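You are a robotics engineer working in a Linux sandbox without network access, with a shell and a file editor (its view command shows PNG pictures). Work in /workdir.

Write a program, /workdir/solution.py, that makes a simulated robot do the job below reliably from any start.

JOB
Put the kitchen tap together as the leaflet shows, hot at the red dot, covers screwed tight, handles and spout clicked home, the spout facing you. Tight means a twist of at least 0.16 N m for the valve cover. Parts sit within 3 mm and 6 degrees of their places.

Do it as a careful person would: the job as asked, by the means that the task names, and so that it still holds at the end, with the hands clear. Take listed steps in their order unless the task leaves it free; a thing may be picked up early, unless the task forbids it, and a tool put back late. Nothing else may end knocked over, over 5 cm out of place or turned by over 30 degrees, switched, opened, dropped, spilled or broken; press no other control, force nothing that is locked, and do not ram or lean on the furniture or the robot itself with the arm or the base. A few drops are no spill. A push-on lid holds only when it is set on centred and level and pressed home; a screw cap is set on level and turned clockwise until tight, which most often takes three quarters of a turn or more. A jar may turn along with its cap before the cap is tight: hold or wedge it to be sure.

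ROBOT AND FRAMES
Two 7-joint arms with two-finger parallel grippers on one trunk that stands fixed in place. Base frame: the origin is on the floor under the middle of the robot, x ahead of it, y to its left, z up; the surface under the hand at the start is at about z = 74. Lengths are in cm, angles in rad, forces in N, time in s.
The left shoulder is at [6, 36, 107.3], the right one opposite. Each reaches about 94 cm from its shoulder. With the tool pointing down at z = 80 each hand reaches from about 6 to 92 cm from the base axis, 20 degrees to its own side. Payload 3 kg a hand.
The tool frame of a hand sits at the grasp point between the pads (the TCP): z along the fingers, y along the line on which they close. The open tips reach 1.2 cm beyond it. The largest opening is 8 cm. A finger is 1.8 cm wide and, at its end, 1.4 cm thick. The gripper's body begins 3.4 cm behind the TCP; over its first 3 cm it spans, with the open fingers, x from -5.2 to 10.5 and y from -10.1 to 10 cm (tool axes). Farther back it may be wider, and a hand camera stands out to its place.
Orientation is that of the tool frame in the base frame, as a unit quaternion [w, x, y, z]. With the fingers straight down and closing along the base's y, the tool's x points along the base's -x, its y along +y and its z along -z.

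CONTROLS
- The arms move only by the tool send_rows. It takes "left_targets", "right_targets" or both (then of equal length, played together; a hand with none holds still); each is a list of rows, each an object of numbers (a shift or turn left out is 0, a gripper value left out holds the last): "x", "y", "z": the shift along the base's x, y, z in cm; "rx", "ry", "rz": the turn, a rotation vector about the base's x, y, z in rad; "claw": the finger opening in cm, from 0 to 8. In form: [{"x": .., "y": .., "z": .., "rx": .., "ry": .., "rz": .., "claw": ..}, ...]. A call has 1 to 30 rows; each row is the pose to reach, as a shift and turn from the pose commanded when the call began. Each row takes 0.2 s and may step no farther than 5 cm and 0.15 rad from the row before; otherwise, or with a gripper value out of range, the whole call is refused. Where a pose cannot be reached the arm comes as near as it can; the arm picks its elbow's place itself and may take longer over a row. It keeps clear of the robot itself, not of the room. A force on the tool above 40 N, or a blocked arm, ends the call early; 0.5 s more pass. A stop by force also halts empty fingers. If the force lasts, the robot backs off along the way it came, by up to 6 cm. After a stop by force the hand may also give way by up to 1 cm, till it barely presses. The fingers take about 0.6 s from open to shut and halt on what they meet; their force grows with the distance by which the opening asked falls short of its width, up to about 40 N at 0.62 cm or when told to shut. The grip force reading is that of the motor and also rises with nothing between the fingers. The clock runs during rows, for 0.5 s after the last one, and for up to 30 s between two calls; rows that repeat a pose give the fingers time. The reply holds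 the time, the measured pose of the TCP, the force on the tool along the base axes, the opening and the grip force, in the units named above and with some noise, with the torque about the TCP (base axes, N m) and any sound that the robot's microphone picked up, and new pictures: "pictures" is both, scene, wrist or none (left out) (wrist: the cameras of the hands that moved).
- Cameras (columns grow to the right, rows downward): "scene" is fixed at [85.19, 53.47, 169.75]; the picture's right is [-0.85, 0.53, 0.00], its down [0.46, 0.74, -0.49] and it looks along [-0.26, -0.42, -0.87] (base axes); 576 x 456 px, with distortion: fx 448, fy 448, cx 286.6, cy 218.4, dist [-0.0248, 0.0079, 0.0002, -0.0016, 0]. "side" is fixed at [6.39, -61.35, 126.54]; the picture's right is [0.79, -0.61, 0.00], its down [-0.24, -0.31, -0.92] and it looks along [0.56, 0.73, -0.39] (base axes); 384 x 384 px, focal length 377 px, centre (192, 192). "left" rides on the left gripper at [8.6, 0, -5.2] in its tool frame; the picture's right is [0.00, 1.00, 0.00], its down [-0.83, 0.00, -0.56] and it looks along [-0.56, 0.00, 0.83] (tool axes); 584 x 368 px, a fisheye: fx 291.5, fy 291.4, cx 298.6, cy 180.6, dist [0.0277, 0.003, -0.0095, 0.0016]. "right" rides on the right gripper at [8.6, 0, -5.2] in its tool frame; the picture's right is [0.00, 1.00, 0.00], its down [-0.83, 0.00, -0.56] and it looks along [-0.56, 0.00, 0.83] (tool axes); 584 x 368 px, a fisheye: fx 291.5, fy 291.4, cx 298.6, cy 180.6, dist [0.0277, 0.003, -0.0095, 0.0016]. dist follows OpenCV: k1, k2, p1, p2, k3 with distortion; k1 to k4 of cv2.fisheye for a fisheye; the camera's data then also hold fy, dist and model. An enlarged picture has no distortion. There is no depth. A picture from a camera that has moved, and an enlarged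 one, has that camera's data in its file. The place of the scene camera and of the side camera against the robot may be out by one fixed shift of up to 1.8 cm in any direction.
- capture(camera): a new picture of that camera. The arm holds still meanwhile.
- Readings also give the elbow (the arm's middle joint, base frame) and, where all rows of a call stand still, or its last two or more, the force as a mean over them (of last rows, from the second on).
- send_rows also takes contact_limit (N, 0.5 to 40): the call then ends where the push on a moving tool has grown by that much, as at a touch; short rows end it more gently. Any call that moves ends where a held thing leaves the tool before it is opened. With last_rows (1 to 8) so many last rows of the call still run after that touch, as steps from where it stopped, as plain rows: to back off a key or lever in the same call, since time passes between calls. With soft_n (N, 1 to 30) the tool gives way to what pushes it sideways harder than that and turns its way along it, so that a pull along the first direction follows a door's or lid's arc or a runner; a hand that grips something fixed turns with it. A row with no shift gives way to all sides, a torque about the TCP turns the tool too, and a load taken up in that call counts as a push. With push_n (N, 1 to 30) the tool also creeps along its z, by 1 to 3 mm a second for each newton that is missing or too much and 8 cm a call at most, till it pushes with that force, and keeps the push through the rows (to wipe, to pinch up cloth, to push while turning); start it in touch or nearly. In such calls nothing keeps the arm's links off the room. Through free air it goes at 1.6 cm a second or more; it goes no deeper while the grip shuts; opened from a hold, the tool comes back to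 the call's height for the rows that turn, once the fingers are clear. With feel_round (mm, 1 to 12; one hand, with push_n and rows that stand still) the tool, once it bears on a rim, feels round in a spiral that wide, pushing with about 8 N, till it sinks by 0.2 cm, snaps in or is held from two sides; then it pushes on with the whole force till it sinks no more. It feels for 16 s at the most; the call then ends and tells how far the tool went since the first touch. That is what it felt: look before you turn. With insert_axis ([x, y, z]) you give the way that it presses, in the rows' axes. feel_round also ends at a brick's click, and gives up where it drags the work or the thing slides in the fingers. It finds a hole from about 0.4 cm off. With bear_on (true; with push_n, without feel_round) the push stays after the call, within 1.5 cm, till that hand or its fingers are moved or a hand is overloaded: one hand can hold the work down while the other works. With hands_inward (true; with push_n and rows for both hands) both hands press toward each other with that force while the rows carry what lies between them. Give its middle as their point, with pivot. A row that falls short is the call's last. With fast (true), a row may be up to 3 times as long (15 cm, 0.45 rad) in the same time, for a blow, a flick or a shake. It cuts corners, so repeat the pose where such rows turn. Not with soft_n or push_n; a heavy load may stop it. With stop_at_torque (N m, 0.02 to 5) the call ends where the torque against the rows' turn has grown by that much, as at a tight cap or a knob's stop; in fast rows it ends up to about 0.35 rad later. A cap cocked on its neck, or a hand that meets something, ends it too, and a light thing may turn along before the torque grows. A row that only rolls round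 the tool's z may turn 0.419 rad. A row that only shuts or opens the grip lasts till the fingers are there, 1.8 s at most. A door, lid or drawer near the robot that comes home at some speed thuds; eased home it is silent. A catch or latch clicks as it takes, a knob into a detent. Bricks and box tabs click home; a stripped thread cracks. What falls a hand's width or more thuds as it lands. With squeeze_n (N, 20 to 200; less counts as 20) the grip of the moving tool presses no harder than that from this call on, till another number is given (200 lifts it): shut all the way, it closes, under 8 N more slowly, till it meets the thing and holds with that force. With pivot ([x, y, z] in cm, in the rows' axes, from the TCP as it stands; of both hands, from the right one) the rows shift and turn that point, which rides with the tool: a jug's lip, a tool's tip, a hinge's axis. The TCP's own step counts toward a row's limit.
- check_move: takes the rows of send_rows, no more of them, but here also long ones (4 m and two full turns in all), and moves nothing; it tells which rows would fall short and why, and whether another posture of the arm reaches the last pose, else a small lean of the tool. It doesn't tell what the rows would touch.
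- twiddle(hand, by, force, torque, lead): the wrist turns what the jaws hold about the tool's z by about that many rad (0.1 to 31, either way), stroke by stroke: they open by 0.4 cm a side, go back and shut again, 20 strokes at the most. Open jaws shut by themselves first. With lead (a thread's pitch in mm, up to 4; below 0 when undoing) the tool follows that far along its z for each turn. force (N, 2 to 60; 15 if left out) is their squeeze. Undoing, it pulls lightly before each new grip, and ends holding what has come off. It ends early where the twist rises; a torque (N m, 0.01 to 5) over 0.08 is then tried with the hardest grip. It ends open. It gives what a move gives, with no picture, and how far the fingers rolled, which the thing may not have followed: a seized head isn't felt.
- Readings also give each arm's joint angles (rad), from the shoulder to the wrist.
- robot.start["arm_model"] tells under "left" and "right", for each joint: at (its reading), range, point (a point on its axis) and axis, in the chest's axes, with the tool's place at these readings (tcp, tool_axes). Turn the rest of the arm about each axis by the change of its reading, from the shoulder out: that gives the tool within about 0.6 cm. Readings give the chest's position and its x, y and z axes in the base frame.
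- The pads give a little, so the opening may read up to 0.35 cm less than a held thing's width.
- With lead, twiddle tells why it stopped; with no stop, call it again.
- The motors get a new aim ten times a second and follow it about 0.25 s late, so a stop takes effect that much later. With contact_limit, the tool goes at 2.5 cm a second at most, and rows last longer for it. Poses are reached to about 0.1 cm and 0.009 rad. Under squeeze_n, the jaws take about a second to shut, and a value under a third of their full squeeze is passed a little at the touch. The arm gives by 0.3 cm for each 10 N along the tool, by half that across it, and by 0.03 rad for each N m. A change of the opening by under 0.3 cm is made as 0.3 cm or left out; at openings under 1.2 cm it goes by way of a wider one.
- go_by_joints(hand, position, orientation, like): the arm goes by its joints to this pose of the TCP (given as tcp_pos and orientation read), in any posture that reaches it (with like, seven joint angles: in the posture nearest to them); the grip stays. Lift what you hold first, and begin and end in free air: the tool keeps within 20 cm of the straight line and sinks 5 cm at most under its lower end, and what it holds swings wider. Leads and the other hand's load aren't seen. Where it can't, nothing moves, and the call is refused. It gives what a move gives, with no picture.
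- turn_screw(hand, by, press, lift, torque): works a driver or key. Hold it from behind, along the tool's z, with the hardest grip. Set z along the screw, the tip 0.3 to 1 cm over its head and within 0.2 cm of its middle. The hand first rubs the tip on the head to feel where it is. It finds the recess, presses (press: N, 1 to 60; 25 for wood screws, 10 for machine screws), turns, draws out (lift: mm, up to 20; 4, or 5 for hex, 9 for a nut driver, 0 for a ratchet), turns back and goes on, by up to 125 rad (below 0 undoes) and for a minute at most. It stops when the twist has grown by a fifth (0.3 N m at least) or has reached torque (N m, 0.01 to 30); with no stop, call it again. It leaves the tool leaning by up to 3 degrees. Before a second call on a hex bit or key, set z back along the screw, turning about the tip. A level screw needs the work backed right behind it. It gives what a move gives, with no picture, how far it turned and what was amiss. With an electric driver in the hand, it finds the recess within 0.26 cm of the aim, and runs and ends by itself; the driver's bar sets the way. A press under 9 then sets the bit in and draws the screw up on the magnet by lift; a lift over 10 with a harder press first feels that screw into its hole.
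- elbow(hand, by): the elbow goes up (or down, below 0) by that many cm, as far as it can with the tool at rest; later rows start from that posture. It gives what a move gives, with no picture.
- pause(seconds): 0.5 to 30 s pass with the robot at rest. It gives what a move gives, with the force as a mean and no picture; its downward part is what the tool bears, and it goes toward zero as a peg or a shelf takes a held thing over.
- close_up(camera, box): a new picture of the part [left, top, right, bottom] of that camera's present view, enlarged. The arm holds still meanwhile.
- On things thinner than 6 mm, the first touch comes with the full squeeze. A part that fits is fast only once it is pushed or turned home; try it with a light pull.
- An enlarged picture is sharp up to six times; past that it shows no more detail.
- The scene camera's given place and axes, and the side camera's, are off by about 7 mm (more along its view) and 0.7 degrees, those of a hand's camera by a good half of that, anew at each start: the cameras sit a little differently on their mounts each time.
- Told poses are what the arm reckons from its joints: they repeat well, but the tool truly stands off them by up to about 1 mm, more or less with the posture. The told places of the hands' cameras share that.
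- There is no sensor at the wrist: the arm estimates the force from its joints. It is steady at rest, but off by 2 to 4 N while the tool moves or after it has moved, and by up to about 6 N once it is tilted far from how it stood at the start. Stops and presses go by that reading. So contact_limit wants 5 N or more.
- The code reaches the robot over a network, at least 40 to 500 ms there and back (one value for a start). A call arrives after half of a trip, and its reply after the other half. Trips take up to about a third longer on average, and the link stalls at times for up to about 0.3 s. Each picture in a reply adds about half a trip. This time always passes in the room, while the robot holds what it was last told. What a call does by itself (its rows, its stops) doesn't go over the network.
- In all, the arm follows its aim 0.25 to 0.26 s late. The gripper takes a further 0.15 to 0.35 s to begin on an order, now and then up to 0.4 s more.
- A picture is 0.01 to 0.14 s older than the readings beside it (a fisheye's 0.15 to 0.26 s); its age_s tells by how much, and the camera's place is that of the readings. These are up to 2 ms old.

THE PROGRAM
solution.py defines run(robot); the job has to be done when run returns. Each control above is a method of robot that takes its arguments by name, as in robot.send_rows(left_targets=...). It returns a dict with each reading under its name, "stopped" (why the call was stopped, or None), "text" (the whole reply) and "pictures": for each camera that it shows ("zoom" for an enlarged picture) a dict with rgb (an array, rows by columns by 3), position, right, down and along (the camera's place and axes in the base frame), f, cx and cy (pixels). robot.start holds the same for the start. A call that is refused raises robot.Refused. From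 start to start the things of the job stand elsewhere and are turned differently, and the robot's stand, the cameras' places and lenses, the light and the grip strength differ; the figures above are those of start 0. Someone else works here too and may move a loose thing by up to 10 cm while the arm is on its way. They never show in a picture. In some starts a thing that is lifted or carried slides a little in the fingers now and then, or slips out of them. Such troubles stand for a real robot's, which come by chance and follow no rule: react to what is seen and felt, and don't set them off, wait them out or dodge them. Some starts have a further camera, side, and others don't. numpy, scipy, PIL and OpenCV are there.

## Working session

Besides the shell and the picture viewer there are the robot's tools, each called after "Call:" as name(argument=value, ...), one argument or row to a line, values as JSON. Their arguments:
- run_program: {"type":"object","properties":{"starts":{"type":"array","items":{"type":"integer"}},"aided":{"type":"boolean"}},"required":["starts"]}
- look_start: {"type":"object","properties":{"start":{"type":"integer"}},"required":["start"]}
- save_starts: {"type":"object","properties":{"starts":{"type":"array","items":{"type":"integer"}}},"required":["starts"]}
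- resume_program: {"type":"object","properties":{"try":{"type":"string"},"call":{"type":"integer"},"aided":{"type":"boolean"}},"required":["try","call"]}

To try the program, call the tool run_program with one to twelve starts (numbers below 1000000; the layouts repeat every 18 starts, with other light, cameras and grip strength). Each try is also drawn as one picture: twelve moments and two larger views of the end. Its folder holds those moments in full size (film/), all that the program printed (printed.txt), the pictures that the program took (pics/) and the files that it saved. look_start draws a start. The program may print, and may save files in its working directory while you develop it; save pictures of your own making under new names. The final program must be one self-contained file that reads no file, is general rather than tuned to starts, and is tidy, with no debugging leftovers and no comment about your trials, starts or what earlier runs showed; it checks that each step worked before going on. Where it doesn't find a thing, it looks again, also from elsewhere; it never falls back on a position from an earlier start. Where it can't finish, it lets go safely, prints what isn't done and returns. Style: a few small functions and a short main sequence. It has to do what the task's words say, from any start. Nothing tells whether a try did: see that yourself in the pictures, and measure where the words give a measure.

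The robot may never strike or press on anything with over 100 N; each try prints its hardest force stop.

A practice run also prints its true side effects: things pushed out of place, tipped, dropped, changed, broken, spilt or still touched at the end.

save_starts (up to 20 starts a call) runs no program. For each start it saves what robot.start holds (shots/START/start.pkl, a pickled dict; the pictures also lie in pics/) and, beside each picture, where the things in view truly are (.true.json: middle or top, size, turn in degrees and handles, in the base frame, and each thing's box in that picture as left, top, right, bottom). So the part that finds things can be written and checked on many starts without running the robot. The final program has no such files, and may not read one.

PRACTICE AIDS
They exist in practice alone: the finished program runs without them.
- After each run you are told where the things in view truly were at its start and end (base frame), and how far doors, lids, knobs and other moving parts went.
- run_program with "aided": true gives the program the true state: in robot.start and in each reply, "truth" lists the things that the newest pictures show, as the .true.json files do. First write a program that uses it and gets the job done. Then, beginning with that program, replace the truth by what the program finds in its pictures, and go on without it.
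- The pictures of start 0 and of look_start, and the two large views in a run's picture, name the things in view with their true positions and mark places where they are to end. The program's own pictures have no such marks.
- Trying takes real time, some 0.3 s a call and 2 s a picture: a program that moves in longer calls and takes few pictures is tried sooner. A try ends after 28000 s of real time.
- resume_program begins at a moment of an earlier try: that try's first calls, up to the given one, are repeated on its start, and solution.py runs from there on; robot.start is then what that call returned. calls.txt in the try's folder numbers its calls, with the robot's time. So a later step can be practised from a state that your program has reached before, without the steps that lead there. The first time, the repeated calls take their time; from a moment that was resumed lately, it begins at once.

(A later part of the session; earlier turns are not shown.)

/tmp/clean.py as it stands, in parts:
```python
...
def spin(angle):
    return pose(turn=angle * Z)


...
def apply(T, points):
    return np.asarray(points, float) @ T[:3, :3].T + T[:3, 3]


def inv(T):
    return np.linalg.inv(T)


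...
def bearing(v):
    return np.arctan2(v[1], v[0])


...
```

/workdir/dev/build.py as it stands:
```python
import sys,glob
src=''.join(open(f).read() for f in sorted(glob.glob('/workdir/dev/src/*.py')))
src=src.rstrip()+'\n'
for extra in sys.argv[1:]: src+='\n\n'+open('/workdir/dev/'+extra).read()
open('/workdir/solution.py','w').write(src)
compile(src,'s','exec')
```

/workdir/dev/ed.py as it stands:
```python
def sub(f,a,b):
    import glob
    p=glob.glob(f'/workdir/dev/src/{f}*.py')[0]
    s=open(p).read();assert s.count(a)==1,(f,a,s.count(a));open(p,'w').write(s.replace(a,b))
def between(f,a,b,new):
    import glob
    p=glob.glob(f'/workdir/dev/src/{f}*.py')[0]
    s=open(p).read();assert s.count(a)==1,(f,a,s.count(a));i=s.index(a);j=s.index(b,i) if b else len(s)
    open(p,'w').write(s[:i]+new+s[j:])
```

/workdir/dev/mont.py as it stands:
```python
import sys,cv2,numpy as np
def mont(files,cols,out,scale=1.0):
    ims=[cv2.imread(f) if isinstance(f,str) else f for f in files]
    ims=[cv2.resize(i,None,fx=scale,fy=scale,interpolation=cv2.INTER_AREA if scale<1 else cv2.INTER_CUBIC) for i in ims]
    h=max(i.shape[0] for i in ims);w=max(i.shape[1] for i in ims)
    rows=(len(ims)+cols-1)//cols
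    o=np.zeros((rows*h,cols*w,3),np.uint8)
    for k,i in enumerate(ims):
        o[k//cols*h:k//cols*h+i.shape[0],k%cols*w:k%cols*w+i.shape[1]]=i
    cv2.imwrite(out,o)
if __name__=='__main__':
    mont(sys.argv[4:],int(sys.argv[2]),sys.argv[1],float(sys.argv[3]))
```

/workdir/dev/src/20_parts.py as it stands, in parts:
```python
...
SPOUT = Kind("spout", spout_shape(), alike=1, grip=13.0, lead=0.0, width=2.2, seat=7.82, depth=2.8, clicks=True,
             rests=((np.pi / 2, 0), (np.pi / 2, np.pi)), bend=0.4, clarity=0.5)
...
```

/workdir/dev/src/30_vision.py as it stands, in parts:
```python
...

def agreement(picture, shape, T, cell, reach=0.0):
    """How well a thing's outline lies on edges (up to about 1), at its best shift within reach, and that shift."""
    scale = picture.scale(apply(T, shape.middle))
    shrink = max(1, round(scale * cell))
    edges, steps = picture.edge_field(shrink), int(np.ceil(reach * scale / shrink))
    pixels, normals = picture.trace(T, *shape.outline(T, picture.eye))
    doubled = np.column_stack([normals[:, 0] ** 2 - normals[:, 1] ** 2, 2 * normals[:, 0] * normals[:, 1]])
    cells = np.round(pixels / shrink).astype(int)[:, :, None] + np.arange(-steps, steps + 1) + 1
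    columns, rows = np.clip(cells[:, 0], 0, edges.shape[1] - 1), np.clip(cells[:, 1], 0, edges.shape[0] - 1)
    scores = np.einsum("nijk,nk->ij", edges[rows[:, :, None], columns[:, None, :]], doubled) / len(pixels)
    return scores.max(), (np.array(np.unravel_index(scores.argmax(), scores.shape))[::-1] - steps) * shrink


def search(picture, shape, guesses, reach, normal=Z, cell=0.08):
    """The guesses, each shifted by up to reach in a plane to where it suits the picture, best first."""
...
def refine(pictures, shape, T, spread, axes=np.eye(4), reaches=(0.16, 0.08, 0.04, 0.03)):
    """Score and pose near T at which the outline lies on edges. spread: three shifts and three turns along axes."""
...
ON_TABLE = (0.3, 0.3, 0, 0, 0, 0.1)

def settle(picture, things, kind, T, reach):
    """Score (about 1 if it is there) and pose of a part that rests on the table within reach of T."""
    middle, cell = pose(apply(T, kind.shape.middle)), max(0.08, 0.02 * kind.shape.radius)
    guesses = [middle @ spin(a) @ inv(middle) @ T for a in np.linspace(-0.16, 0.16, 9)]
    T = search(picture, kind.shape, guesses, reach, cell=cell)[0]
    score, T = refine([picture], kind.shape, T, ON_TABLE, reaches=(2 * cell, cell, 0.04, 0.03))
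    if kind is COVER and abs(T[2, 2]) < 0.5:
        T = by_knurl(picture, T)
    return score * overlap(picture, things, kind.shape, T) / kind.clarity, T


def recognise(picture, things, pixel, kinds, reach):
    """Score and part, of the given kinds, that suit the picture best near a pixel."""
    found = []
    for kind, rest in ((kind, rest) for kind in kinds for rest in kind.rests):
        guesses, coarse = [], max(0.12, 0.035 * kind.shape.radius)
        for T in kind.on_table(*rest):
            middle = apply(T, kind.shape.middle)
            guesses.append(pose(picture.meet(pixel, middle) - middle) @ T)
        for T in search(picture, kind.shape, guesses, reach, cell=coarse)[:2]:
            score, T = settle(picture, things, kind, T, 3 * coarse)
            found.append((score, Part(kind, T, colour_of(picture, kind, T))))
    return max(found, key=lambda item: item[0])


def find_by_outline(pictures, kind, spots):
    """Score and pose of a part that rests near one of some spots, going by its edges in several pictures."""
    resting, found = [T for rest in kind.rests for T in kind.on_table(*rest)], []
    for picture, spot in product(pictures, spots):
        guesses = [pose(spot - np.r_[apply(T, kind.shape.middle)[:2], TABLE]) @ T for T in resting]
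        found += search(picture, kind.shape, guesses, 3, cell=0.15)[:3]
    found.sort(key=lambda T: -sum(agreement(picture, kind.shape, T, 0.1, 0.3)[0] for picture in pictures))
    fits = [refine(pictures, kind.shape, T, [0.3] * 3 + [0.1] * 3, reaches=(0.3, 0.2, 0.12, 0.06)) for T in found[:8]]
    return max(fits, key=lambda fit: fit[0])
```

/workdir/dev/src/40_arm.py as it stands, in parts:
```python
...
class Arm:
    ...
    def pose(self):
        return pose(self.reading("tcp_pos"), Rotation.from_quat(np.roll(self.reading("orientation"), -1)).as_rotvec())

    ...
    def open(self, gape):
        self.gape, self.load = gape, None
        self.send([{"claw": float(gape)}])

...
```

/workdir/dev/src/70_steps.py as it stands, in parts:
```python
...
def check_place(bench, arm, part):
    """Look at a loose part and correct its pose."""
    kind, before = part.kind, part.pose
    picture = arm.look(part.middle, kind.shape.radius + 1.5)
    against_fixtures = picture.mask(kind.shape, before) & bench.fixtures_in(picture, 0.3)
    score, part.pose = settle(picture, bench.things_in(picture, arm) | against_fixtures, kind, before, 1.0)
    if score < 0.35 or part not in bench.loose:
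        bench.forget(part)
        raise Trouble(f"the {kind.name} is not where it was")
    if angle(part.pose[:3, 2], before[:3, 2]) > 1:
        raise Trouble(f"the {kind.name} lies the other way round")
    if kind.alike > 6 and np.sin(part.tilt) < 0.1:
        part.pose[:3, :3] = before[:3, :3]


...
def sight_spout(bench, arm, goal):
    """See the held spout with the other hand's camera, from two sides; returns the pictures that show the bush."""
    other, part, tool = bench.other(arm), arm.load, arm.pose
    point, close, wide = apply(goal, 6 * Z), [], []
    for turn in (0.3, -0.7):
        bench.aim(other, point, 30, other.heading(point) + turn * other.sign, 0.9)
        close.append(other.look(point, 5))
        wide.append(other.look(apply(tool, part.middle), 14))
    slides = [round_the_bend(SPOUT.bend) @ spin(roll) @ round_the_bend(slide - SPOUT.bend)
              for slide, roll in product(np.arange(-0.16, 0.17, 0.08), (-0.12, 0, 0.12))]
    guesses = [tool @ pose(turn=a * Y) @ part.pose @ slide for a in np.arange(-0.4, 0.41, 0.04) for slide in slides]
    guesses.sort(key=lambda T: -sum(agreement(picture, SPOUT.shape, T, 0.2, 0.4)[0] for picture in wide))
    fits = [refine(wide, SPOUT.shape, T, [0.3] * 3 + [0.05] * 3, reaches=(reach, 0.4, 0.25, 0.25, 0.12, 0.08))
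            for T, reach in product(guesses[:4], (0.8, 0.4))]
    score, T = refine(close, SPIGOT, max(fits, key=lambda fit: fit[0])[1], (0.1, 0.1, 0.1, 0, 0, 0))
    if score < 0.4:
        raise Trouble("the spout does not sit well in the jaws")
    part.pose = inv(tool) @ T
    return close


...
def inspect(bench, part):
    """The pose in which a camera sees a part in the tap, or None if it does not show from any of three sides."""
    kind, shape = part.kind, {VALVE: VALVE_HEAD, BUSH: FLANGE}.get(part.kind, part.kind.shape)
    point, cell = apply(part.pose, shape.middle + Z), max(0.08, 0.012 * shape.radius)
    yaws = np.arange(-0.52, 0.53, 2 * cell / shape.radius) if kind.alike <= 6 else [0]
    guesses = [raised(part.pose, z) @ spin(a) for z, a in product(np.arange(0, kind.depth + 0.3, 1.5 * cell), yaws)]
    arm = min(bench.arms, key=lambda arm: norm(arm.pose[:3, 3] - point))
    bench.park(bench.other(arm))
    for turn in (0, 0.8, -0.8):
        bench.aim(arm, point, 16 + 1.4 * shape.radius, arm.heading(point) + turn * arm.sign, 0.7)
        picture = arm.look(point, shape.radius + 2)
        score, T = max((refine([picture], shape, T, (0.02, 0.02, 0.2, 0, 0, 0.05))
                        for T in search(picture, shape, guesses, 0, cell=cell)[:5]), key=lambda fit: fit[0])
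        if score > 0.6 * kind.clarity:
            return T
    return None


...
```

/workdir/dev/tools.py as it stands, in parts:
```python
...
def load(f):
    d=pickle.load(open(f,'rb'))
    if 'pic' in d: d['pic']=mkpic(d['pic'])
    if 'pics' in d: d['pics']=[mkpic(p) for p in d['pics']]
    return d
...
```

```bash
cd /workdir/dev; cut -c1-200 ../runs/050_start70/log.txt | grep -v genexpr; head -12 ../runs/050_start70/joints.txt
```

```text
SURVEY 1
   recognise 1 1.09 spout  [ 47.48 -19.91  75.25  90.   122.25] cpu 0.7
  loose [('spout', '', 42.2, -30.3)]
PLAN #25 spout  [ 47.5 -19.9  75.2  90. ] ('left', 2.2, array([ 34.8, -28.5,  75.4,  -0. ,   0. ,  -2.2]), array([ 36.7, -24.5,  75.4,  -0. ,   0. ,  -2.7]), 90) cpu 3.4
   fit 4 check_place spout 0.43 [ 47.32 -19.87  75.25  90.   122.08]
   fit 5 check_place spout 0.5 [ 47.27 -19.73  75.25  90.   122.47]
  push 6 left 0.03 off [-0.01 -0.01] F [1.2, -0.4, 1.6] True
   recognise 6 1.06 spout  [ 52.02 -24.24  75.25  90.    88.61] cpu 0.9
  # 47 check_m None right hand would fall short: row 3, 4, 5, 6, 7, 8 (row 3: joint 2, 4 at its end (1 is at the shoulder); short by 2.7 cm and 0.262 rad; anoth
PLAN #48 spout  [ 52.  -24.2  75.2  90. ] ('right', 2.2, array([ 36.7, -24.3,  75.4,  -0. ,   0.1,   0.4]), array([69. , -1.2, 97.2,  1.7,  0.1, -1.1]), 0) cpu 0.1
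   fit 8 check_place spout 0.5 [ 51.97 -24.65  75.25  90.    88.23]
   fit 9 check_place spout 0.63 [ 52.7  -24.92  75.25  90.    85.94]
   fit 10 sight_spout spout 0.58 [70.81 -0.51 88.18  5.42  1.44]
   fit 11 sight_spout spout 0.58 [70.8  -0.51 88.18  5.41  1.43]
   fit 12 sight_spout spout 0.58 [70.8  -0.51 88.18  5.42  1.44]
   fit 13 sight_spout spout 0.58 [70.81 -0.51 88.17  5.41  1.43]
   fit 14 sight_spout spout 0.46 [71.01 -1.16 88.27  5.76  0.82]
   fit 15 sight_spout spout 0.46 [71.02 -1.16 88.28  5.77  0.8 ]
   fit 16 sight_spout spout 0.42 [71.15 -1.33 88.39  6.37  0.62]
   fit 17 sight_spout spout 0.38 [71.41 -1.58 88.63  7.78  0.62]
   fit 18 sight_spout SPIGOT 0.64 [70.7  -0.33 88.35  5.41  1.43]
  LOAD True 2.24 [0.02 0.39 0.23] [ 0.01  0.04 -0.08] true-fit None
   fit 19 socket_shift FLANGE 1.02 [69.57 -1.01 81.8   0.   -1.47]
  shift [0.08 0.04 0.  ]
  push 8 left 0.23 off [ 0.01 -0.02] F [-0.3, -1.0, 1.9] True
  # 70 send_ro 886.8 heard: snap
  push 30 left 0.03 off [-0.19  0.12] F [-3.6, 0.6, 2.8] True
  seen spout True (-0.03, 0)
The steps are done.
cpu 16
[3, "right", [34.27, -27.88, 88.73], [18.0, -36.11, 137.71], [-0.623, 0.168, 0.986, 2.505, 2.876, -0.569, -3.444]]
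[4, "right", [37.96, -50.03, 108.0], [19.89, -7.8, 116.2], [-1.813, -1.436, 0.965, 2.539, 0.983, 1.784, -1.314]]
[5, "right", [37.98, -50.05, 107.99], [-1.1, -23.5, 136.6], [-0.838, -0.684, 0.382, 2.639, 0.258, 1.162, -0.639]]
[6, "left", [47.03, 18.48, 100.36], [8.7, 34.31, 139.8], [0.387, -0.159, 0.066, 2.417, -0.175, 0.998, -0.862]]
[8, "left", [79.07, 13.41, 96.94], [33.6, 27.81, 122.81], [0.283, 0.822, 0.028, 1.091, -0.023, 1.232, -0.78]]
[11, "left", [76.12, 37.84, 99.93], [31.6, 34.7, 127.5], [0.112, 0.653, -0.195, 1.288, 0.115, 1.356, -0.061]]
[13, "left", [47.23, 47.08, 102.29], [6.8, 38.31, 139.9], [0.089, -0.225, -0.297, 2.414, -0.204, 1.114, -0.525]]
[15, "left", [38.01, 49.99, 107.94], [-7.4, 37.4, 136.98], [-0.077, -0.665, -0.304, 2.644, -0.204, 1.147, -0.234]]
[16, "right", [47.08, -18.49, 100.43], [6.28, -29.41, 139.3], [-0.412, -0.243, 0.853, 2.419, 0.021, 0.986, -1.018]]
[18, "right", [79.06, -13.43, 96.85], [35.5, -33.11, 121.12], [-0.07, 0.922, 0.641, 1.073, -0.517, 1.295, -0.581]]
[20, "right", [76.04, -37.74, 100.0], [31.59, -41.39, 126.89], [-0.353, 0.695, 0.473, 1.281, -0.288, 1.384, 0.148]]
[22, "right", [47.31, -47.07, 102.29], [8.09, -32.91, 139.7], [-0.703, -0.241, 0.473, 2.416, -0.017, 1.093, -0.675]]
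```

```bash
cd /workdir/dev; ls ../shots | tr '\n' ' '; ls ../shots/16 ../shots/16/pics | head -20; cat > t35.py <<'E'
from tools import *
def truth(s):
    for f in glob.glob(f'/workdir/shots/{s%18}/pics/*.true.json'):
        t=json.load(open(f));t=t if isinstance(t,list) else t.get('things')
        for x in t:
            if x['name']=='tap spout': return x
for r in sorted(glob.glob('/workdir/runs/047_*')+glob.glob('/workdir/runs/031_*')):
    s=int(r.split('start')[1]);t=truth(s)
    if not t: continue
    out=[]
    for f in sorted(glob.glob(r+'/*_fit.pkl')+glob.glob(r+'/*_plan.pkl')):
        d=pickle.load(open(f,'rb'))
        if d.get('who')=='check_place' and d['kind']=='spout': T=d['pose'];sc=d['score']
        elif 'part' in d and d['part'][0]=='spout': T=d['part'][1];sc=0
        else: continue
        out.append((f[-12:-9],(apply(T,SPOUT.shape.middle)[:2]-t['centre'][:2]).round(1).tolist(),round(np.degrees(bearing(T[:3,2]))),round(sc,2)))
    print(s,t.get('turn') or t.get('yaw'),out[:3])
E
python3 t35.py
```

```text
0 1 10 11 12 13 14 15 16 17 2 3 4 5 6 7 8 9 ../shots/16:
pics
start.pkl

../shots/16/pics:
000_left.json
000_left.png
000_left.true.json
000_right.json
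000_right.png
000_right.true.json
000_scene.json
000_scene.png
000_scene.true.json
000_side.json
000_side.png
000_side.true.json
53 -129.0 [('110', [0.5, 0.1], -92, 0), ('/11', [0.6, 0.2], -90, 0.45), ('/11', [-0.1, 0.1], -92, 0.5)]
54 -122.0 [('110', [-0.2, 0.5], -87, 0), ('/11', [-0.1, 0.2], -86, 0.45), ('/11', [-0.1, 0.2], -86, 0.44)]
55 -126.0 []
56 -125.0 [('116', [0.3, 0.2], -86, 0), ('/11', [0.6, 0.4], -86, 0.41), ('/11', [0.0, 0.3], -88, 0.52)]
57 -118.0 [('106', [-0.1, 0.2], -82, 0), ('/10', [-0.7, 0.6], -85, 0.37), ('/10', [-0.1, 0.3], -81, 0.51)]
58 -126.0 []
59 -129.0 [('105', [0.5, 0.1], -92, 0), ('/10', [-0.5, 0.8], -96, 0.41), ('/10', [-0.0, 0.4], -92, 0.48)]
60 -129.0 [('104', [0.1, 0.2], -92, 0), ('/10', [-0.2, 0.9], -97, 0.39), ('/10', [0.0, 0.3], -92, 0.52)]
61 -130.0 [('105', [-0.3, 0.3], -95, 0), ('/10', [0.5, 0.3], -90, 0.39), ('/10', [0.0, 0.3], -92, 0.49)]
62 -133.0 [('104', [0.2, 0.0], -95, 0), ('/10', [-0.1, 0.3], -95, 0.5), ('/10', [-0.1, 0.2], -96, 0.5)]
63 -154.0 [('104', [0.1, 0.3], -116, 0), ('/10', [-0.0, -0.1], -117, 0.59), ('/10', [-0.0, 0.1], -117, 0.57)]
64 -121.0 [('105', [-0.0, 0.9], -87, 0), ('/10', [-0.1, 0.4], -84, 0.47), ('/10', [-0.1, 0.4], -84, 0.46)]
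65 -124.0 []
66 -122.0 [('121', [-0.2, 0.3], -83, 0), ('/12', [0.4, 0.1], -82, 0.52), ('/12', [-0.2, 0.2], -84, 0.5)]
67 -119.0 [('106', [-0.1, 0.4], -83, 0), ('/10', [0.5, 0.5], -79, 0.4), ('/10', [-0.1, 0.4], -82, 0.43)]
68 -150.0 [('115', [-0.1, 0.4], -114, 0), ('/11', [-0.0, 0.1], -112, 0.37), ('/11', [0.0, 0.2], -113, 0.45)]
69 -119.0 [('108', [-0.1, 0.4], -83, 0), ('/10', [-0.1, 0.2], -82, 0.46), ('/11', [-0.1, 0.3], -82, 0.54)]
70 -118.0 [('108', [-0.1, 0.1], -80, 0), ('/10', [-0.1, -0.9], -83, 0.45), ('/11', [0.2, 0.1], -85, 0.58)]
71 -129.0 [('109', [0.4, -0.1], -93, 0), ('/11', [0.5, 0.1], -90, 0.44), ('/11', [-0.1, 0.1], -92, 0.45)]
72 -122.0 [('112', [-0.2, 0.2], -86, 0), ('/11', [-0.6, 0.5], -91, 0.4), ('/11', [-0.3, 0.2], -85, 0.46)]
73 -126.0 [('149', [-0.5, 0.2], -88, 0), ('/15', [-0.4, 0.3], -92, 0.38), ('/15', [-0.1, 0.3], -89, 0.43)]
74 -125.0 [('105', [-0.2, 0.8], -92, 0), ('/10', [-0.1, 0.4], -88, 0.47), ('/10', [-0.0, 0.3], -88, 0.47)]
75 -118.0 [('112', [-0.2, 0.7], -83, 0), ('/11', [-0.8, 0.5], -87, 0.29), ('/11', [-0.0, 0.2], -81, 0.46)]
76 -126.0 [('126', [-0.3, 0.2], -86, 0), ('/12', [-0.1, 0.0], -88, 0.56), ('/12', [-0.0, 0.0], -88, 0.56)]
```

```bash
cd /workdir/dev; cat > t36.py <<'E'
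from tools import *
exec(open('t35.py').read().split('for r in sorted')[0])
E={}
for r in sorted(glob.glob('/workdir/runs/047_*')+glob.glob('/workdir/runs/031_*')+['/workdir/runs/049_start70']):
    s=int(r.split('start')[1]);t=truth(s);prev=None;k=0
    for f in sorted(glob.glob(r+'/*_fit.pkl')+glob.glob(r+'/*_plan.pkl')):
        d=load(f)
        if 'part' in d and d['part'][0]=='spout': prev=d['part'][1]
        if d.get('who')=='check_place' and d['kind']=='spout' and k<2:
            k+=1;pic=d['pics'][0];kind=SPOUT;T=prev
            err=lambda T:(apply(T,SPOUT.shape.middle)[:2]-t['centre'][:2]-[-.1,.25]).round(1).tolist()+[round(np.degrees(bearing(T[:3,2]))-t['turn']-37) if 'turn' in t else round(np.degrees(bearing(T[:3,2]))-t['yaw']-37)]
            middle, cell = pose(apply(T, kind.shape.middle)), max(0.08, 0.02 * kind.shape.radius)
            guesses = [middle @ spin(a) @ inv(middle) @ T for a in np.linspace(-0.16, 0.16, 9)]
            c=search(pic, kind.shape, guesses, 1.0, cell=cell)
            fits=[refine([pic], kind.shape, U, ON_TABLE, reaches=(2 * cell, cell, 0.04, 0.03)) for U in c]
            b3=max(fits[:3],key=lambda f:f[0]);b9=max(fits,key=lambda f:f[0])
            print(s,k,err(d['pose']),round(d['score'],2),'|',err(b3[1]),round(b3[0],2),'|',err(b9[1]),round(b9[0],2))
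            prev=d['pose']
E
python3 t36.py
```

```text
53 1 [0.7, -0.1, 2] 0.45 | [0.7, -0.1, 2] 0.45 | [0.7, -0.1, 2] 0.45
53 2 [0.0, -0.1, 0] 0.5 | [0.0, -0.1, 0] 0.5 | [0.0, -0.1, 0] 0.5
54 1 [-0.0, -0.0, -1] 0.45 | [-0.0, -0.0, -1] 0.45 | [-0.0, -0.0, -1] 0.45
54 2 [-0.0, -0.0, -1] 0.44 | [-0.0, -0.0, -1] 0.44 | [-0.0, -0.0, -1] 0.44
56 1 [0.7, 0.1, 2] 0.41 | [0.7, 0.1, 2] 0.41 | [0.7, 0.1, 2] 0.41
56 2 [0.1, 0.0, 0] 0.52 | [0.1, 0.0, 0] 0.52 | [0.1, 0.0, 0] 0.52
57 1 [-0.6, 0.3, -4] 0.37 | [-0.1, -0.1, 0] 0.48 | [-0.1, -0.1, 0] 0.48
57 2 [0.0, 0.0, 0] 0.51 | [0.0, 0.0, 0] 0.52 | [0.0, 0.0, 0] 0.52
59 1 [-0.4, 0.5, -4] 0.41 | [0.1, 0.1, 0] 0.42 | [-0.3, 0.6, -5] 0.43
59 2 [0.1, 0.1, 0] 0.48 | [0.1, 0.1, 0] 0.49 | [0.1, 0.1, 0] 0.49
60 1 [-0.1, 0.7, -5] 0.39 | [0.1, 0.1, 0] 0.44 | [0.1, 0.1, 0] 0.44
60 2 [0.1, 0.0, 0] 0.52 | [0.1, 0.0, 0] 0.52 | [0.1, 0.0, 0] 0.52
61 1 [0.6, 0.1, 3] 0.39 | [0.1, 0.0, 0] 0.41 | [0.1, 0.0, 0] 0.41
61 2 [0.1, 0.0, 1] 0.49 | [0.1, 0.0, 1] 0.49 | [0.1, 0.0, 0] 0.49
62 1 [0.0, 0.0, 1] 0.5 | [0.0, 0.0, 1] 0.5 | [0.0, 0.0, 1] 0.5
62 2 [0.0, -0.0, 0] 0.5 | [0.0, -0.0, 0] 0.51 | [0.0, -0.0, 0] 0.51
63 1 [0.1, -0.3, 0] 0.59 | [0.1, -0.3, 0] 0.59 | [0.1, -0.4, 0] 0.6
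63 2 [0.1, -0.1, 0] 0.57 | [0.1, -0.1, 0] 0.57 | [0.1, -0.1, 0] 0.57
64 1 [0.0, 0.2, 0] 0.47 | [0.0, 0.2, 0] 0.47 | [0.0, 0.2, 0] 0.47
64 2 [0.0, 0.1, 0] 0.46 | [0.0, 0.1, 0] 0.46 | [0.0, 0.1, 0] 0.46
66 1 [0.5, -0.1, 3] 0.52 | [0.5, -0.1, 3] 0.52 | [0.5, 0.0, 3] 0.52
66 2 [-0.1, -0.0, 1] 0.5 | [-0.1, -0.0, 1] 0.5 | [0.5, 0.0, 3] 0.51
67 1 [0.6, 0.2, 3] 0.4 | [-0.2, -0.2, -2] 0.48 | [-0.2, -0.2, -2] 0.48
67 2 [-0.0, 0.1, 0] 0.43 | [-0.0, 0.1, 0] 0.43 | [-0.2, -0.2, -2] 0.44
68 1 [0.1, -0.1, 1] 0.37 | [-0.1, -0.4, -1] 0.39 | [-0.1, -0.4, -1] 0.39
68 2 [0.1, -0.1, 0] 0.45 | [0.1, -0.1, 0] 0.45 | [0.1, -0.1, 0] 0.45
69 1 [-0.0, -0.0, 0] 0.46 | [-0.0, -0.0, 0] 0.46 | [-0.0, -0.0, 0] 0.46
69 2 [0.0, 0.1, 0] 0.54 | [0.0, 0.1, 0] 0.55 | [0.0, 0.1, 0] 0.55
70 1 [-0.0, -1.2, -2] 0.45 | [-0.0, -0.5, -1] 0.54 | [0.2, -0.3, 3] 0.56
70 2 [0.3, -0.2, -4] 0.58 | [0.3, -0.2, -4] 0.58 | [0.1, -0.2, -1] 0.61
71 1 [0.6, -0.1, 2] 0.44 | [0.6, -0.1, 2] 0.44 | [0.6, -0.1, 2] 0.44
71 2 [0.0, -0.1, 0] 0.45 | [0.0, -0.1, 0] 0.45 | [0.0, -0.1, 0] 0.47
72 1 [-0.5, 0.3, -6] 0.4 | [-0.3, -0.4, -2] 0.51 | [-0.3, -0.4, -2] 0.51
72 2 [-0.2, -0.1, 0] 0.46 | [-0.2, -0.1, 0] 0.47 | [-0.2, -0.1, 0] 0.47
73 1 [-0.3, 0.0, -3] 0.38 | [-0.0, -0.0, 0] 0.39 | [0.5, -0.0, 2] 0.44
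73 2 [0.0, 0.0, 0] 0.43 | [0.0, 0.0, 0] 0.44 | [0.0, 0.0, 0] 0.44
74 1 [0.0, 0.1, 0] 0.47 | [0.0, 0.1, 0] 0.47 | [0.0, 0.1, 0] 0.47
74 2 [0.1, 0.1, 0] 0.47 | [0.1, 0.1, 0] 0.48 | [0.1, 0.1, 0] 0.48
75 1 [-0.7, 0.2, -6] 0.29 | [0.6, -0.0, 2] 0.39 | [0.1, -0.1, 0] 0.4
75 2 [0.1, -0.0, 0] 0.46 | [0.1, -0.0, 0] 0.46 | [0.1, -0.0, 0] 0.46
76 1 [0.0, -0.2, 1] 0.56 | [0.0, -0.2, 1] 0.56 | [0.0, -0.2, 1] 0.56
76 2 [0.1, -0.2, 1] 0.56 | [0.1, -0.2, 1] 0.56 | [0.1, -0.2, 1] 0.56
70 1 [-0.0, -0.5, -1] 0.56 | [-0.0, -0.5, -1] 0.56 | [0.1, -0.3, 3] 0.57
70 2 [0.2, 0.6, -3] 0.48 | [0.2, -0.2, -4] 0.56 | [0.2, -0.2, -4] 0.56
```

```bash
cd /workdir/dev; cat > e1.py <<'E'
from ed import *
sub('30','def settle(picture, things, kind, T, reach):','def settle(picture, things, kind, T, reach, tries=1):')
sub('30','''    T = search(picture, kind.shape, guesses, reach, cell=cell)[0]
    score, T = refine([picture], kind.shape, T, ON_TABLE, reaches=(2 * cell, cell, 0.04, 0.03))
''','''    score, T = best(refine([picture], kind.shape, T, ON_TABLE, reaches=(2 * cell, cell, 0.04, 0.03))
                    for T in search(picture, kind.shape, guesses, reach, cell=cell)[:tries])
''')
sub('30','''def agreement(picture''','''def best(scored):
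    return max(scored, key=lambda item: item[0])


def agreement(picture''')
sub('30','    return max(found, key=lambda item: item[0])\n','    return best(found)\n')
sub('30','''    fits = [refine(pictures, kind.shape, T, [0.3] * 3 + [0.1] * 3, reaches=(0.3, 0.2, 0.12, 0.06)) for T in found[:8]]
    return max(fits, key=lambda fit: fit[0])''','''    return best(refine(pictures, kind.shape, T, [0.3] * 3 + [0.1] * 3, reaches=(0.3, 0.2, 0.1, 0.06)) for T in found[:8])''')
sub('70','kind, before, 1.0)','kind, before, 1.0, tries=3)')
sub('70','max(fits, key=lambda fit: fit[0])[1]','best(fits)[1]')
sub('70','''        score, T = max((refine([picture], shape, T, (0.02, 0.02, 0.2, 0, 0, 0.05))
                        for T in search(picture, shape, guesses, 0, cell=cell)[:5]), key=lambda fit: fit[0])''','''        score, T = best(refine([picture], shape, T, (0.02, 0.02, 0.2, 0, 0, 0.05))
                        for T in search(picture, shape, guesses, 0, cell=cell)[:5])''')
E
python3 e1.py; grep -n "best" src/*.py | cut -c1-150; awk 'length>120{print FILENAME": "FNR}' src/*.py
```

```text
src/30_vision.py:103:        best = np.argmax((slope * (1 - 0.7 * (steps / (reach + 1)) ** 2))[:, 1:-1], axis=1) + 1
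src/30_vision.py:104:        before, peak, after = (slope[np.arange(len(best)), best + k] for k in (-1, 0, 1))
src/30_vision.py:106:        return pixels + normals * (steps[best] + 0.5 * between)[:, None], self.shows(pixels, reach) & (peak > 3)
src/30_vision.py:111:def best(scored):
src/30_vision.py:116:    """How well a thing's outline lies on edges (up to about 1), at its best shift within reach, and that shift."""
src/30_vision.py:129:    """The guesses, each shifted by up to reach in a plane to where it suits the picture, best first."""
src/30_vision.py:182:    best = poses[scores(poses, 1.6).argmax()]
src/30_vision.py:184:        poses = np.array([best @ pose((i * step, j * step, 0), 0.05 * k * step * Z)
src/30_vision.py:186:        best = poses[(scores(poses, 1.2) + scores(poses, 0.7) + scores(poses, 0.3)).argmax()]
src/30_vision.py:187:    return scores(best[None], 1.6)[0], best
src/30_vision.py:223:    score, T = best(refine([picture], kind.shape, T, ON_TABLE, reaches=(2 * cell, cell, 0.04, 0.03))
src/30_vision.py:231:    """Score and part, of the given kinds, that suit the picture best near a pixel."""
src/30_vision.py:241:    return best(found)
src/30_vision.py:251:    return best(refine(pictures, kind.shape, T, [0.3] * 3 + [0.1] * 3, reaches=(0.3, 0.2, 0.1, 0.06)) for T in found[:8])
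src/60_plan.py:98:    """The ways of bringing a part to one of the goals, best first."""
src/60_plan.py:138:    """The best carry of a part: to its seat, or else to a place on the table from which it gets there more easily."""
src/60_plan.py:195:    """The best arm, and the best of some tool poses, for working on a part in the tap."""
src/70_steps.py:156:    score, T = refine(close, SPIGOT, best(fits)[1], (0.1, 0.1, 0.1, 0, 0, 0))
src/70_steps.py:235:        score, T = best(refine([picture], shape, T, (0.02, 0.02, 0.2, 0, 0, 0.05))
src/70_steps.py:243:    """Bring a hand to a height over the best of some poses at a part in the tap; returns the arm and that pose."""
src/30_vision.py: 251
```

```bash
cd /workdir/dev; sed -i -E 's/\bbest\((scored|refine|found|fits)/best_fit(\1/' src/30_vision.py src/70_steps.py; cat > e1.py <<'E'
from ed import *
sub('30','''    return best_fit(refine(pictures, kind.shape, T, [0.3] * 3 + [0.1] * 3, reaches=(0.3, 0.2, 0.1, 0.06)) for T in found[:8])''','''    return best_fit(refine(pictures, kind.shape, T, [0.3] * 3 + [0.1] * 3, reaches=(0.3, 0.2, 0.12, 0.06))
                    for T in found[:8])''')
sub('30','''
                    for T in search(picture, kind.shape, guesses, reach, cell=cell)[:tries])''','''
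                        for T in search(picture, kind.shape, guesses, reach, cell=cell)[:tries])''')
sub('70','''
                        for T in search(picture, shape, guesses, 0, cell=cell)[:5])''','''
                            for T in search(picture, shape, guesses, 0, cell=cell)[:5])''')
E
python3 e1.py; awk 'length>120{print FILENAME": "FNR}' src/*.py; rm -rf src_bak_050; cp -r src src_bak_050; python3 build.py dbg.py
```

```text
(no output)
```

Call:
run_program(
  starts=[77,78,79,80,81,82,83,84,85,86,87,88],
)

```text
start 77: the program ran to its end; ended at 871 s after 340 calls; force stops 0; side effects: none; picture: runs/051_start77/film.png
truly, at the start (base frame, cm): hot tap valve middle [63.9, 13.6, 77.0], turned -170.0 degrees; cold tap valve middle [64.3, 2.7, 77.0], turned 86.0 degrees; spout bush middle [57.7, -10.9, 75.4], turned -105.0 degrees; valve cover middle [91.4, 26.7, 75.3], turned -160.0 degrees; hot tap handle middle [59.5, -19.7, 75.6], turned -93.0 degrees; valve cover middle [68.4, 35.3, 75.3], turned 111.0 degrees; cold tap handle middle [63.1, -29.9, 75.6], turned 43.0 degrees; tap spout middle [79.9, -31.5, 75.2], turned -129.0 degrees; tap leaflet middle [103.1, -1.0, 87.3], turned -92.0 degrees
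truly, at the end (base frame, cm): hot tap valve middle [74.5, 6.6, 85.5], turned 29.0 degrees; cold tap valve middle [74.5, -8.5, 85.5], turned 150.0 degrees; spout bush middle [74.5, -0.9, 83.3], turned -120.0 degrees; valve cover middle [74.5, -8.5, 85.1], turned 150.0 degrees; hot tap handle middle [74.5, 6.6, 88.6], turned -90.0 degrees; valve cover middle [74.5, 6.5, 85.1], turned 81.0 degrees; cold tap handle middle [74.5, -8.5, 88.6], turned 1.0 degrees; tap spout middle [68.5, -0.9, 91.9], turned -90.0 degrees
Trying again: the valve slipped out of the fingers.
Trying again: the valve slipped out of the fingers.
The tap is together.

start 78: the program ran to its end; ended at 717 s after 285 calls; force stops 0; side effects: none; picture: runs/051_start78/film.png
truly, at the start (base frame, cm): hot tap valve middle [80.2, 18.1, 77.0], turned 54.0 degrees; cold tap valve middle [49.8, 30.3, 77.0], turned 89.0 degrees; spout bush middle [64.5, 27.2, 75.4], turned 70.0 degrees; valve cover middle [78.4, 32.1, 75.3], turned -23.0 degrees; hot tap handle middle [59.8, -15.9, 75.6], turned 75.0 degrees; valve cover middle [63.1, 39.5, 75.3], turned -31.0 degrees; cold tap handle middle [71.1, -23.2, 75.6], turned -177.0 degrees; tap spout middle [83.4, -23.6, 75.2], turned -129.0 degrees
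truly, at the end (base frame, cm): cold tap valve middle [74.5, -3.5, 85.5], turned 90.0 degrees; spout bush middle [74.6, 4.0, 83.3], turned 75.0 degrees; valve cover middle [74.5, -3.5, 85.1], turned 16.0 degrees; hot tap handle middle [74.6, 11.5, 88.6], turned 90.0 degrees; valve cover middle [74.5, 11.5, 85.1], turned -41.0 degrees; cold tap handle middle [74.5, -3.5, 88.6], turned 180.0 degrees; tap spout middle [68.5, 3.9, 91.9], turned -90.0 degrees
The tap is together.

start 79: the program ran to its end; ended at 1161 s after 502 calls; force stops 1, the hardest at 40 N; side effects: none; picture: runs/051_start79/film.png
truly, at the start (base frame, cm): hot tap valve middle [59.7, 15.3, 77.0], turned -42.0 degrees; cold tap valve middle [80.7, 10.1, 77.0], turned 34.0 degrees; spout bush middle [71.4, 49.4, 75.4], turned -3.0 degrees; valve cover middle [92.6, 31.3, 75.3], turned 84.0 degrees; hot tap handle middle [46.9, 0.2, 75.6], turned 57.0 degrees; valve cover middle [81.9, 38.2, 75.3], turned -119.0 degrees; cold tap handle middle [55.5, -19.7, 75.6], turned -18.0 degrees; tap spout middle [76.5, -23.1, 75.2], turned -130.0 degrees
truly, at the end (base frame, cm): hot tap valve middle [69.5, 16.5, 85.5], turned -150.0 degrees; cold tap valve middle [69.5, 1.6, 85.5], turned 89.0 degrees; spout bush middle [69.4, 9.0, 83.3], turned 60.0 degrees; valve cover middle [69.5, 1.5, 85.1], turned 47.0 degrees; hot tap handle middle [69.5, 16.5, 88.6], turned 90.0 degrees; valve cover middle [69.5, 16.5, 85.1], turned -145.0 degrees; cold tap handle middle [69.5, 1.6, 88.6], turned -90.0 degrees; tap spout middle [63.5, 8.9, 91.9], turned -89.0 degrees
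Trying again: the cover slipped out of the fingers.
Trying again: the handle slipped out of the fingers.
Trying again: the handle slipped out of the fingers.
Trying again: the bush is not where it was.
Trying again: the bush is not where it was.
Trying again: the bush is not where it was.
Trying again: the bush is not where it was.
Trying again: the bush is not where it was.
Trying again: the bush is not where it was.
Trying again: the bush slipped out of the fingers.
The tap is together.

start 80: the program ran to its end; ended at 686 s after 283 calls; force stops 0; side effects: none; picture: runs/051_start80/film.png
truly, at the start (base frame, cm): hot tap valve middle [46.2, 27.8, 77.0], turned -15.0 degrees; cold tap valve middle [54.3, -3.3, 77.0], turned 62.0 degrees; spout bush middle [42.9, -7.9, 75.4], turned -141.0 degrees; valve cover middle [78.9, 18.7, 75.3], turned -74.0 degrees; hot tap handle middle [52.8, -19.6, 75.6], turned 133.0 degrees; valve cover middle [68.0, 42.3, 75.3], turned -90.0 degrees; cold tap handle middle [56.2, -31.3, 75.6], turned 94.0 degrees; tap spout middle [73.4, -27.6, 75.2], turned -133.0 degrees
truly, at the end (base frame, cm): hot tap valve middle [64.5, 6.5, 85.5], turned -31.0 degrees; cold tap valve middle [64.5, -8.5, 85.5], turned -30.0 degrees; spout bush middle [64.6, -1.0, 83.3], turned 178.0 degrees; valve cover middle [64.5, -8.5, 85.1], turned -126.0 degrees; hot tap handle middle [64.5, 6.5, 88.6], turned -180.0 degrees; valve cover middle [64.5, 6.5, 85.1], turned -133.0 degrees; cold tap handle middle [64.5, -8.5, 88.6], turned 91.0 degrees; tap spout middle [58.5, -0.9, 91.9], turned -91.0 degrees
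The tap is together.

start 81: the program ran to its end; ended at 739 s after 292 calls; force stops 0; side effects: none; picture: runs/051_start81/film.png
truly, at the start (base frame, cm): hot tap valve middle [63.5, -9.5, 77.0], turned 67.0 degrees; cold tap valve middle [64.1, 8.9, 77.0], turned -17.0 degrees; spout bush middle [68.4, 21.7, 75.4], turned -141.0 degrees; valve cover middle [83.8, 22.8, 75.3], turned -159.0 degrees; hot tap handle middle [47.0, -8.3, 75.6], turned -137.0 degrees; valve cover middle [78.6, 32.0, 75.3], turned -179.0 degrees; cold tap handle middle [55.3, -27.3, 75.6], turned -136.0 degrees; tap spout middle [82.4, -38.1, 75.2], turned -154.0 degrees
truly, at the end (base frame, cm): hot tap valve middle [74.5, 1.5, 85.5], turned 31.0 degrees; cold tap valve middle [74.5, -13.5, 85.5], turned -31.0 degrees; spout bush middle [74.6, -5.9, 83.3], turned -127.0 degrees; valve cover middle [74.5, -13.5, 85.1], turned -175.0 degrees; hot tap handle middle [74.5, 1.5, 88.6], turned -90.0 degrees; valve cover middle [74.5, 1.5, 85.1], turned 149.0 degrees; cold tap handle middle [74.5, -13.5, 88.6], turned -179.0 degrees; tap spout middle [68.5, -6.0, 91.9], turned -90.0 degrees
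The tap is together.

start 82: the program ran to its end; ended at 731 s after 285 calls; force stops 0; side effects: none; picture: runs/051_start82/film.png
truly, at the start (base frame, cm): hot tap valve middle [63.7, 47.8, 77.0], turned 149.0 degrees; cold tap valve middle [47.3, 23.3, 77.0], turned -106.0 degrees; spout bush middle [83.9, 32.4, 75.4], turned 14.0 degrees; valve cover middle [67.5, 39.7, 75.3], turned 172.0 degrees; hot tap handle middle [49.0, -22.7, 75.6], turned -156.0 degrees; valve cover middle [47.6, 36.4, 75.3], turned -94.0 degrees; cold tap handle middle [57.8, -21.8, 75.6], turned 88.0 degrees; tap spout middle [70.7, -16.7, 75.2], turned -121.0 degrees
truly, at the end (base frame, cm): cold tap valve middle [64.5, 1.5, 85.5], turned -150.0 degrees; spout bush middle [64.5, 9.0, 83.3], turned -9.0 degrees; valve cover middle [64.5, 16.5, 85.1], turned 157.0 degrees; hot tap handle middle [64.5, 16.6, 88.6], turned -90.0 degrees; valve cover middle [64.5, 1.5, 85.1], turned -128.0 degrees; cold tap handle middle [64.5, 1.5, 88.6], turned 90.0 degrees; tap spout middle [58.5, 9.0, 91.9], turned -90.0 degrees
The tap is together.

start 83: the program ran to its end; ended at 776 s after 304 calls; force stops 0; side effects: none; picture: runs/051_start83/film.png
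truly, at the start (base frame, cm): hot tap valve middle [63.8, 29.1, 77.0], turned 56.0 degrees; cold tap valve middle [53.5, 7.3, 77.0], turned -71.0 degrees; spout bush middle [86.3, 24.4, 75.4], turned -80.0 degrees; valve cover middle [82.7, 45.8, 75.3], turned -98.0 degrees; hot tap handle middle [58.1, -3.6, 75.6], turned -24.0 degrees; valve cover middle [74.9, 39.2, 75.3], turned -154.0 degrees; cold tap handle middle [66.1, -14.4, 75.6], turned 36.0 degrees; tap spout middle [82.2, -16.2, 75.2], turned -124.0 degrees
truly, at the end (base frame, cm): hot tap valve middle [74.5, 16.5, 85.5], turned 90.0 degrees; cold tap valve middle [74.5, 1.5, 85.5], turned -90.0 degrees; spout bush middle [74.6, 9.0, 83.3], turned -58.0 degrees; valve cover middle [74.5, 16.5, 85.1], turned -157.0 degrees; hot tap handle middle [74.5, 16.5, 88.6], turned 0.0 degrees; valve cover middle [74.5, 1.5, 85.1], turned 169.0 degrees; cold tap handle middle [74.5, 1.5, 88.6], turned 1.0 degrees; tap spout middle [68.5, 9.0, 91.9], turned -90.0 degrees
The tap is together.

start 84: the program ran to its end; ended at 736 s after 283 calls; force stops 0; side effects: none; picture: runs/051_start84/film.png
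truly, at the start (base frame, cm): hot tap valve middle [61.6, 27.5, 77.0], turned 63.0 degrees; cold tap valve middle [68.7, 28.6, 77.0], turned 86.0 degrees; spout bush middle [58.1, -8.2, 75.4], turned 156.0 degrees; valve cover middle [86.4, 34.2, 75.3], turned 38.0 degrees; hot tap handle middle [58.8, -16.3, 75.6], turned -65.0 degrees; valve cover middle [74.6, 37.7, 75.3], turned -62.0 degrees; cold tap handle middle [46.6, -23.1, 75.6], turned 23.0 degrees; tap spout middle [74.2, -32.4, 75.2], turned -122.0 degrees
truly, at the end (base frame, cm): hot tap valve middle [69.5, 6.5, 85.5], turned -29.0 degrees; cold tap valve middle [69.6, -8.5, 85.5], turned 90.0 degrees; spout bush middle [69.6, -0.9, 83.3], turned 150.0 degrees; valve cover middle [69.5, -8.5, 85.1], turned 4.0 degrees; hot tap handle middle [69.5, 6.5, 88.6], turned 0.0 degrees; valve cover middle [69.5, 6.5, 85.1], turned -90.0 degrees; cold tap handle middle [69.6, -8.5, 88.6], turned 0.0 degrees; tap spout middle [63.5, -1.0, 91.9], turned -90.0 degrees
The tap is together.

start 85: the program ran to its end; ended at 849 s after 365 calls; force stops 0; side effects: tap spout is still touched; picture: runs/051_start85/film.png
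truly, at the start (base frame, cm): hot tap valve middle [47.2, 22.3, 77.0], turned -173.0 degrees; cold tap valve middle [78.5, 26.3, 77.0], turned 89.0 degrees; spout bush middle [55.1, 9.6, 75.4], turned -127.0 degrees; valve cover middle [73.3, 48.7, 75.3], turned -20.0 degrees; hot tap handle middle [50.3, 1.9, 75.6], turned -2.0 degrees; valve cover middle [60.0, 45.5, 75.3], turned -100.0 degrees; cold tap handle middle [54.7, -11.1, 75.6], turned -99.0 degrees; tap spout middle [70.8, -16.1, 75.2], turned -119.0 degrees
truly, at the end (base frame, cm): hot tap valve middle [64.5, 21.5, 85.5], turned -146.0 degrees; cold tap valve middle [64.5, 6.5, 85.5], turned -30.0 degrees; spout bush middle [64.6, 14.0, 83.3], turned -163.0 degrees; valve cover middle [64.5, 21.5, 85.1], turned -44.0 degrees; hot tap handle middle [64.5, 21.5, 88.6], turned 91.0 degrees; valve cover middle [64.5, 6.5, 85.1], turned -139.0 degrees; cold tap handle middle [64.5, 6.5, 88.6], turned -90.0 degrees; tap spout middle [55.1, 0.0, 119.4], turned -90.0 degrees
Trying again: the handle slipped out of the fingers.
Trying again: the right arm fell short.
Trying again: there is no free way for the left arm.
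Trying again: there is no free way for the left arm.
Trying again: there is no free way for the left arm.
Trying again: there is no free way for the left arm.
Trying again: there is no free way for the left arm.
Trying again: there is no free way for the left arm.
Trying again: there is no free way for the left arm.
Stopped: a step failed again and again. Not done: middle spout.
Trying again: there is no free way for the left arm.
Trying again: there is no free way for the left arm.
Trying again: there is no free way for the left arm.
Trying again: there is no free way for the left arm.
Trying again: there is no free way for the left arm.
Trying again: there is no free way for the left arm.
Trying again: there is no free way for the left arm.
Trying again: there is no free way for the left arm.
The hands could not be taken clear.

start 86: the program ran to its end; ended at 706 s after 295 calls; force stops 0; side effects: none; picture: runs/051_start86/film.png
truly, at the start (base frame, cm): hot tap valve middle [71.1, -2.7, 77.0], turned 150.0 degrees; cold tap valve middle [76.6, 8.2, 77.0], turned 118.0 degrees; spout bush middle [50.1, -3.2, 75.4], turned 33.0 degrees; valve cover middle [78.3, 20.9, 75.3], turned 137.0 degrees; hot tap handle middle [48.6, -18.4, 75.6], turned 114.0 degrees; valve cover middle [68.4, 25.7, 75.3], turned 69.0 degrees; cold tap handle middle [42.8, -30.5, 75.6], turned 19.0 degrees; tap spout middle [72.5, -35.3, 75.2], turned -150.0 degrees
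truly, at the end (base frame, cm): cold tap valve middle [64.5, -13.5, 85.5], turned 90.0 degrees; spout bush middle [64.5, -5.9, 83.2], turned 0.0 degrees; valve cover middle [64.5, -13.5, 85.1], turned 87.0 degrees; hot tap handle middle [64.5, 1.5, 88.6], turned 89.0 degrees; valve cover middle [64.5, 1.5, 85.1], turned 50.0 degrees; cold tap handle middle [64.5, -13.5, 88.6], turned 0.0 degrees; tap spout middle [58.5, -6.1, 91.9], turned -89.0 degrees
Trying again: the cover is not where it was.
The tap is together.

start 87: the program ran to its end; ended at 783 s after 326 calls; force stops 0; side effects: none; picture: runs/051_start87/film.png
truly, at the start (base frame, cm): hot tap valve middle [57.0, 17.1, 77.0], turned -63.0 degrees; cold tap valve middle [77.2, 17.6, 77.0], turned -52.0 degrees; spout bush middle [78.5, 37.4, 75.4], turned 133.0 degrees; valve cover middle [64.8, 49.0, 75.3], turned 175.0 degrees; hot tap handle middle [39.5, 0.8, 75.6], turned 61.0 degrees; valve cover middle [54.3, 34.6, 75.3], turned -174.0 degrees; cold tap handle middle [50.9, -22.0, 75.6], turned -84.0 degrees; tap spout middle [74.3, -22.8, 75.2], turned -119.0 degrees
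truly, at the end (base frame, cm): hot tap valve middle [64.5, 16.5, 85.5], turned -149.0 degrees; cold tap valve middle [64.5, 1.5, 85.5], turned -84.0 degrees; spout bush middle [64.5, 9.0, 83.3], turned 126.0 degrees; valve cover middle [64.5, 16.5, 85.1], turned 151.0 degrees; hot tap handle middle [64.5, 16.5, 88.6], turned -180.0 degrees; valve cover middle [64.5, 1.5, 85.1], turned 152.0 degrees; cold tap handle middle [64.5, 1.5, 88.6], turned -90.0 degrees; tap spout middle [58.5, 9.0, 91.9], turned -90.0 degrees
Trying again: the handle slipped out of the fingers.
The tap is together.

start 88: the program ran to its end; ended at 790 s after 290 calls; force stops 0; side effects: none; picture: runs/051_start88/film.png
truly, at the start (base frame, cm): hot tap valve middle [83.6, 0.0, 77.0], turned -109.0 degrees; cold tap valve middle [51.5, 8.4, 77.0], turned -123.0 degrees; spout bush middle [52.1, -10.3, 75.4], turned -150.0 degrees; valve cover middle [84.2, 27.2, 75.3], turned 35.0 degrees; hot tap handle middle [52.9, -19.5, 75.6], turned -35.0 degrees; valve cover middle [57.7, 9.3, 75.3], turned 162.0 degrees; cold tap handle middle [69.0, -39.4, 75.6], turned -152.0 degrees; tap spout middle [83.4, -30.2, 75.2], turned -118.0 degrees; tap leaflet middle [98.8, 5.1, 87.3], turned -90.0 degrees
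truly, at the end (base frame, cm): hot tap valve middle [69.5, 6.5, 85.5], turned -30.0 degrees; cold tap valve middle [69.5, -8.5, 85.5], turned -90.0 degrees; spout bush middle [69.6, -1.0, 83.3], turned -110.0 degrees; valve cover middle [69.5, 6.5, 85.1], turned -14.0 degrees; hot tap handle middle [69.5, 6.5, 88.6], turned -1.0 degrees; valve cover middle [69.5, -8.5, 85.1], turned -159.0 degrees; cold tap handle middle [69.5, -8.5, 88.6], turned -179.0 degrees; tap spout middle [63.5, -1.0, 91.9], turned -90.0 degrees
The tap is together.
```

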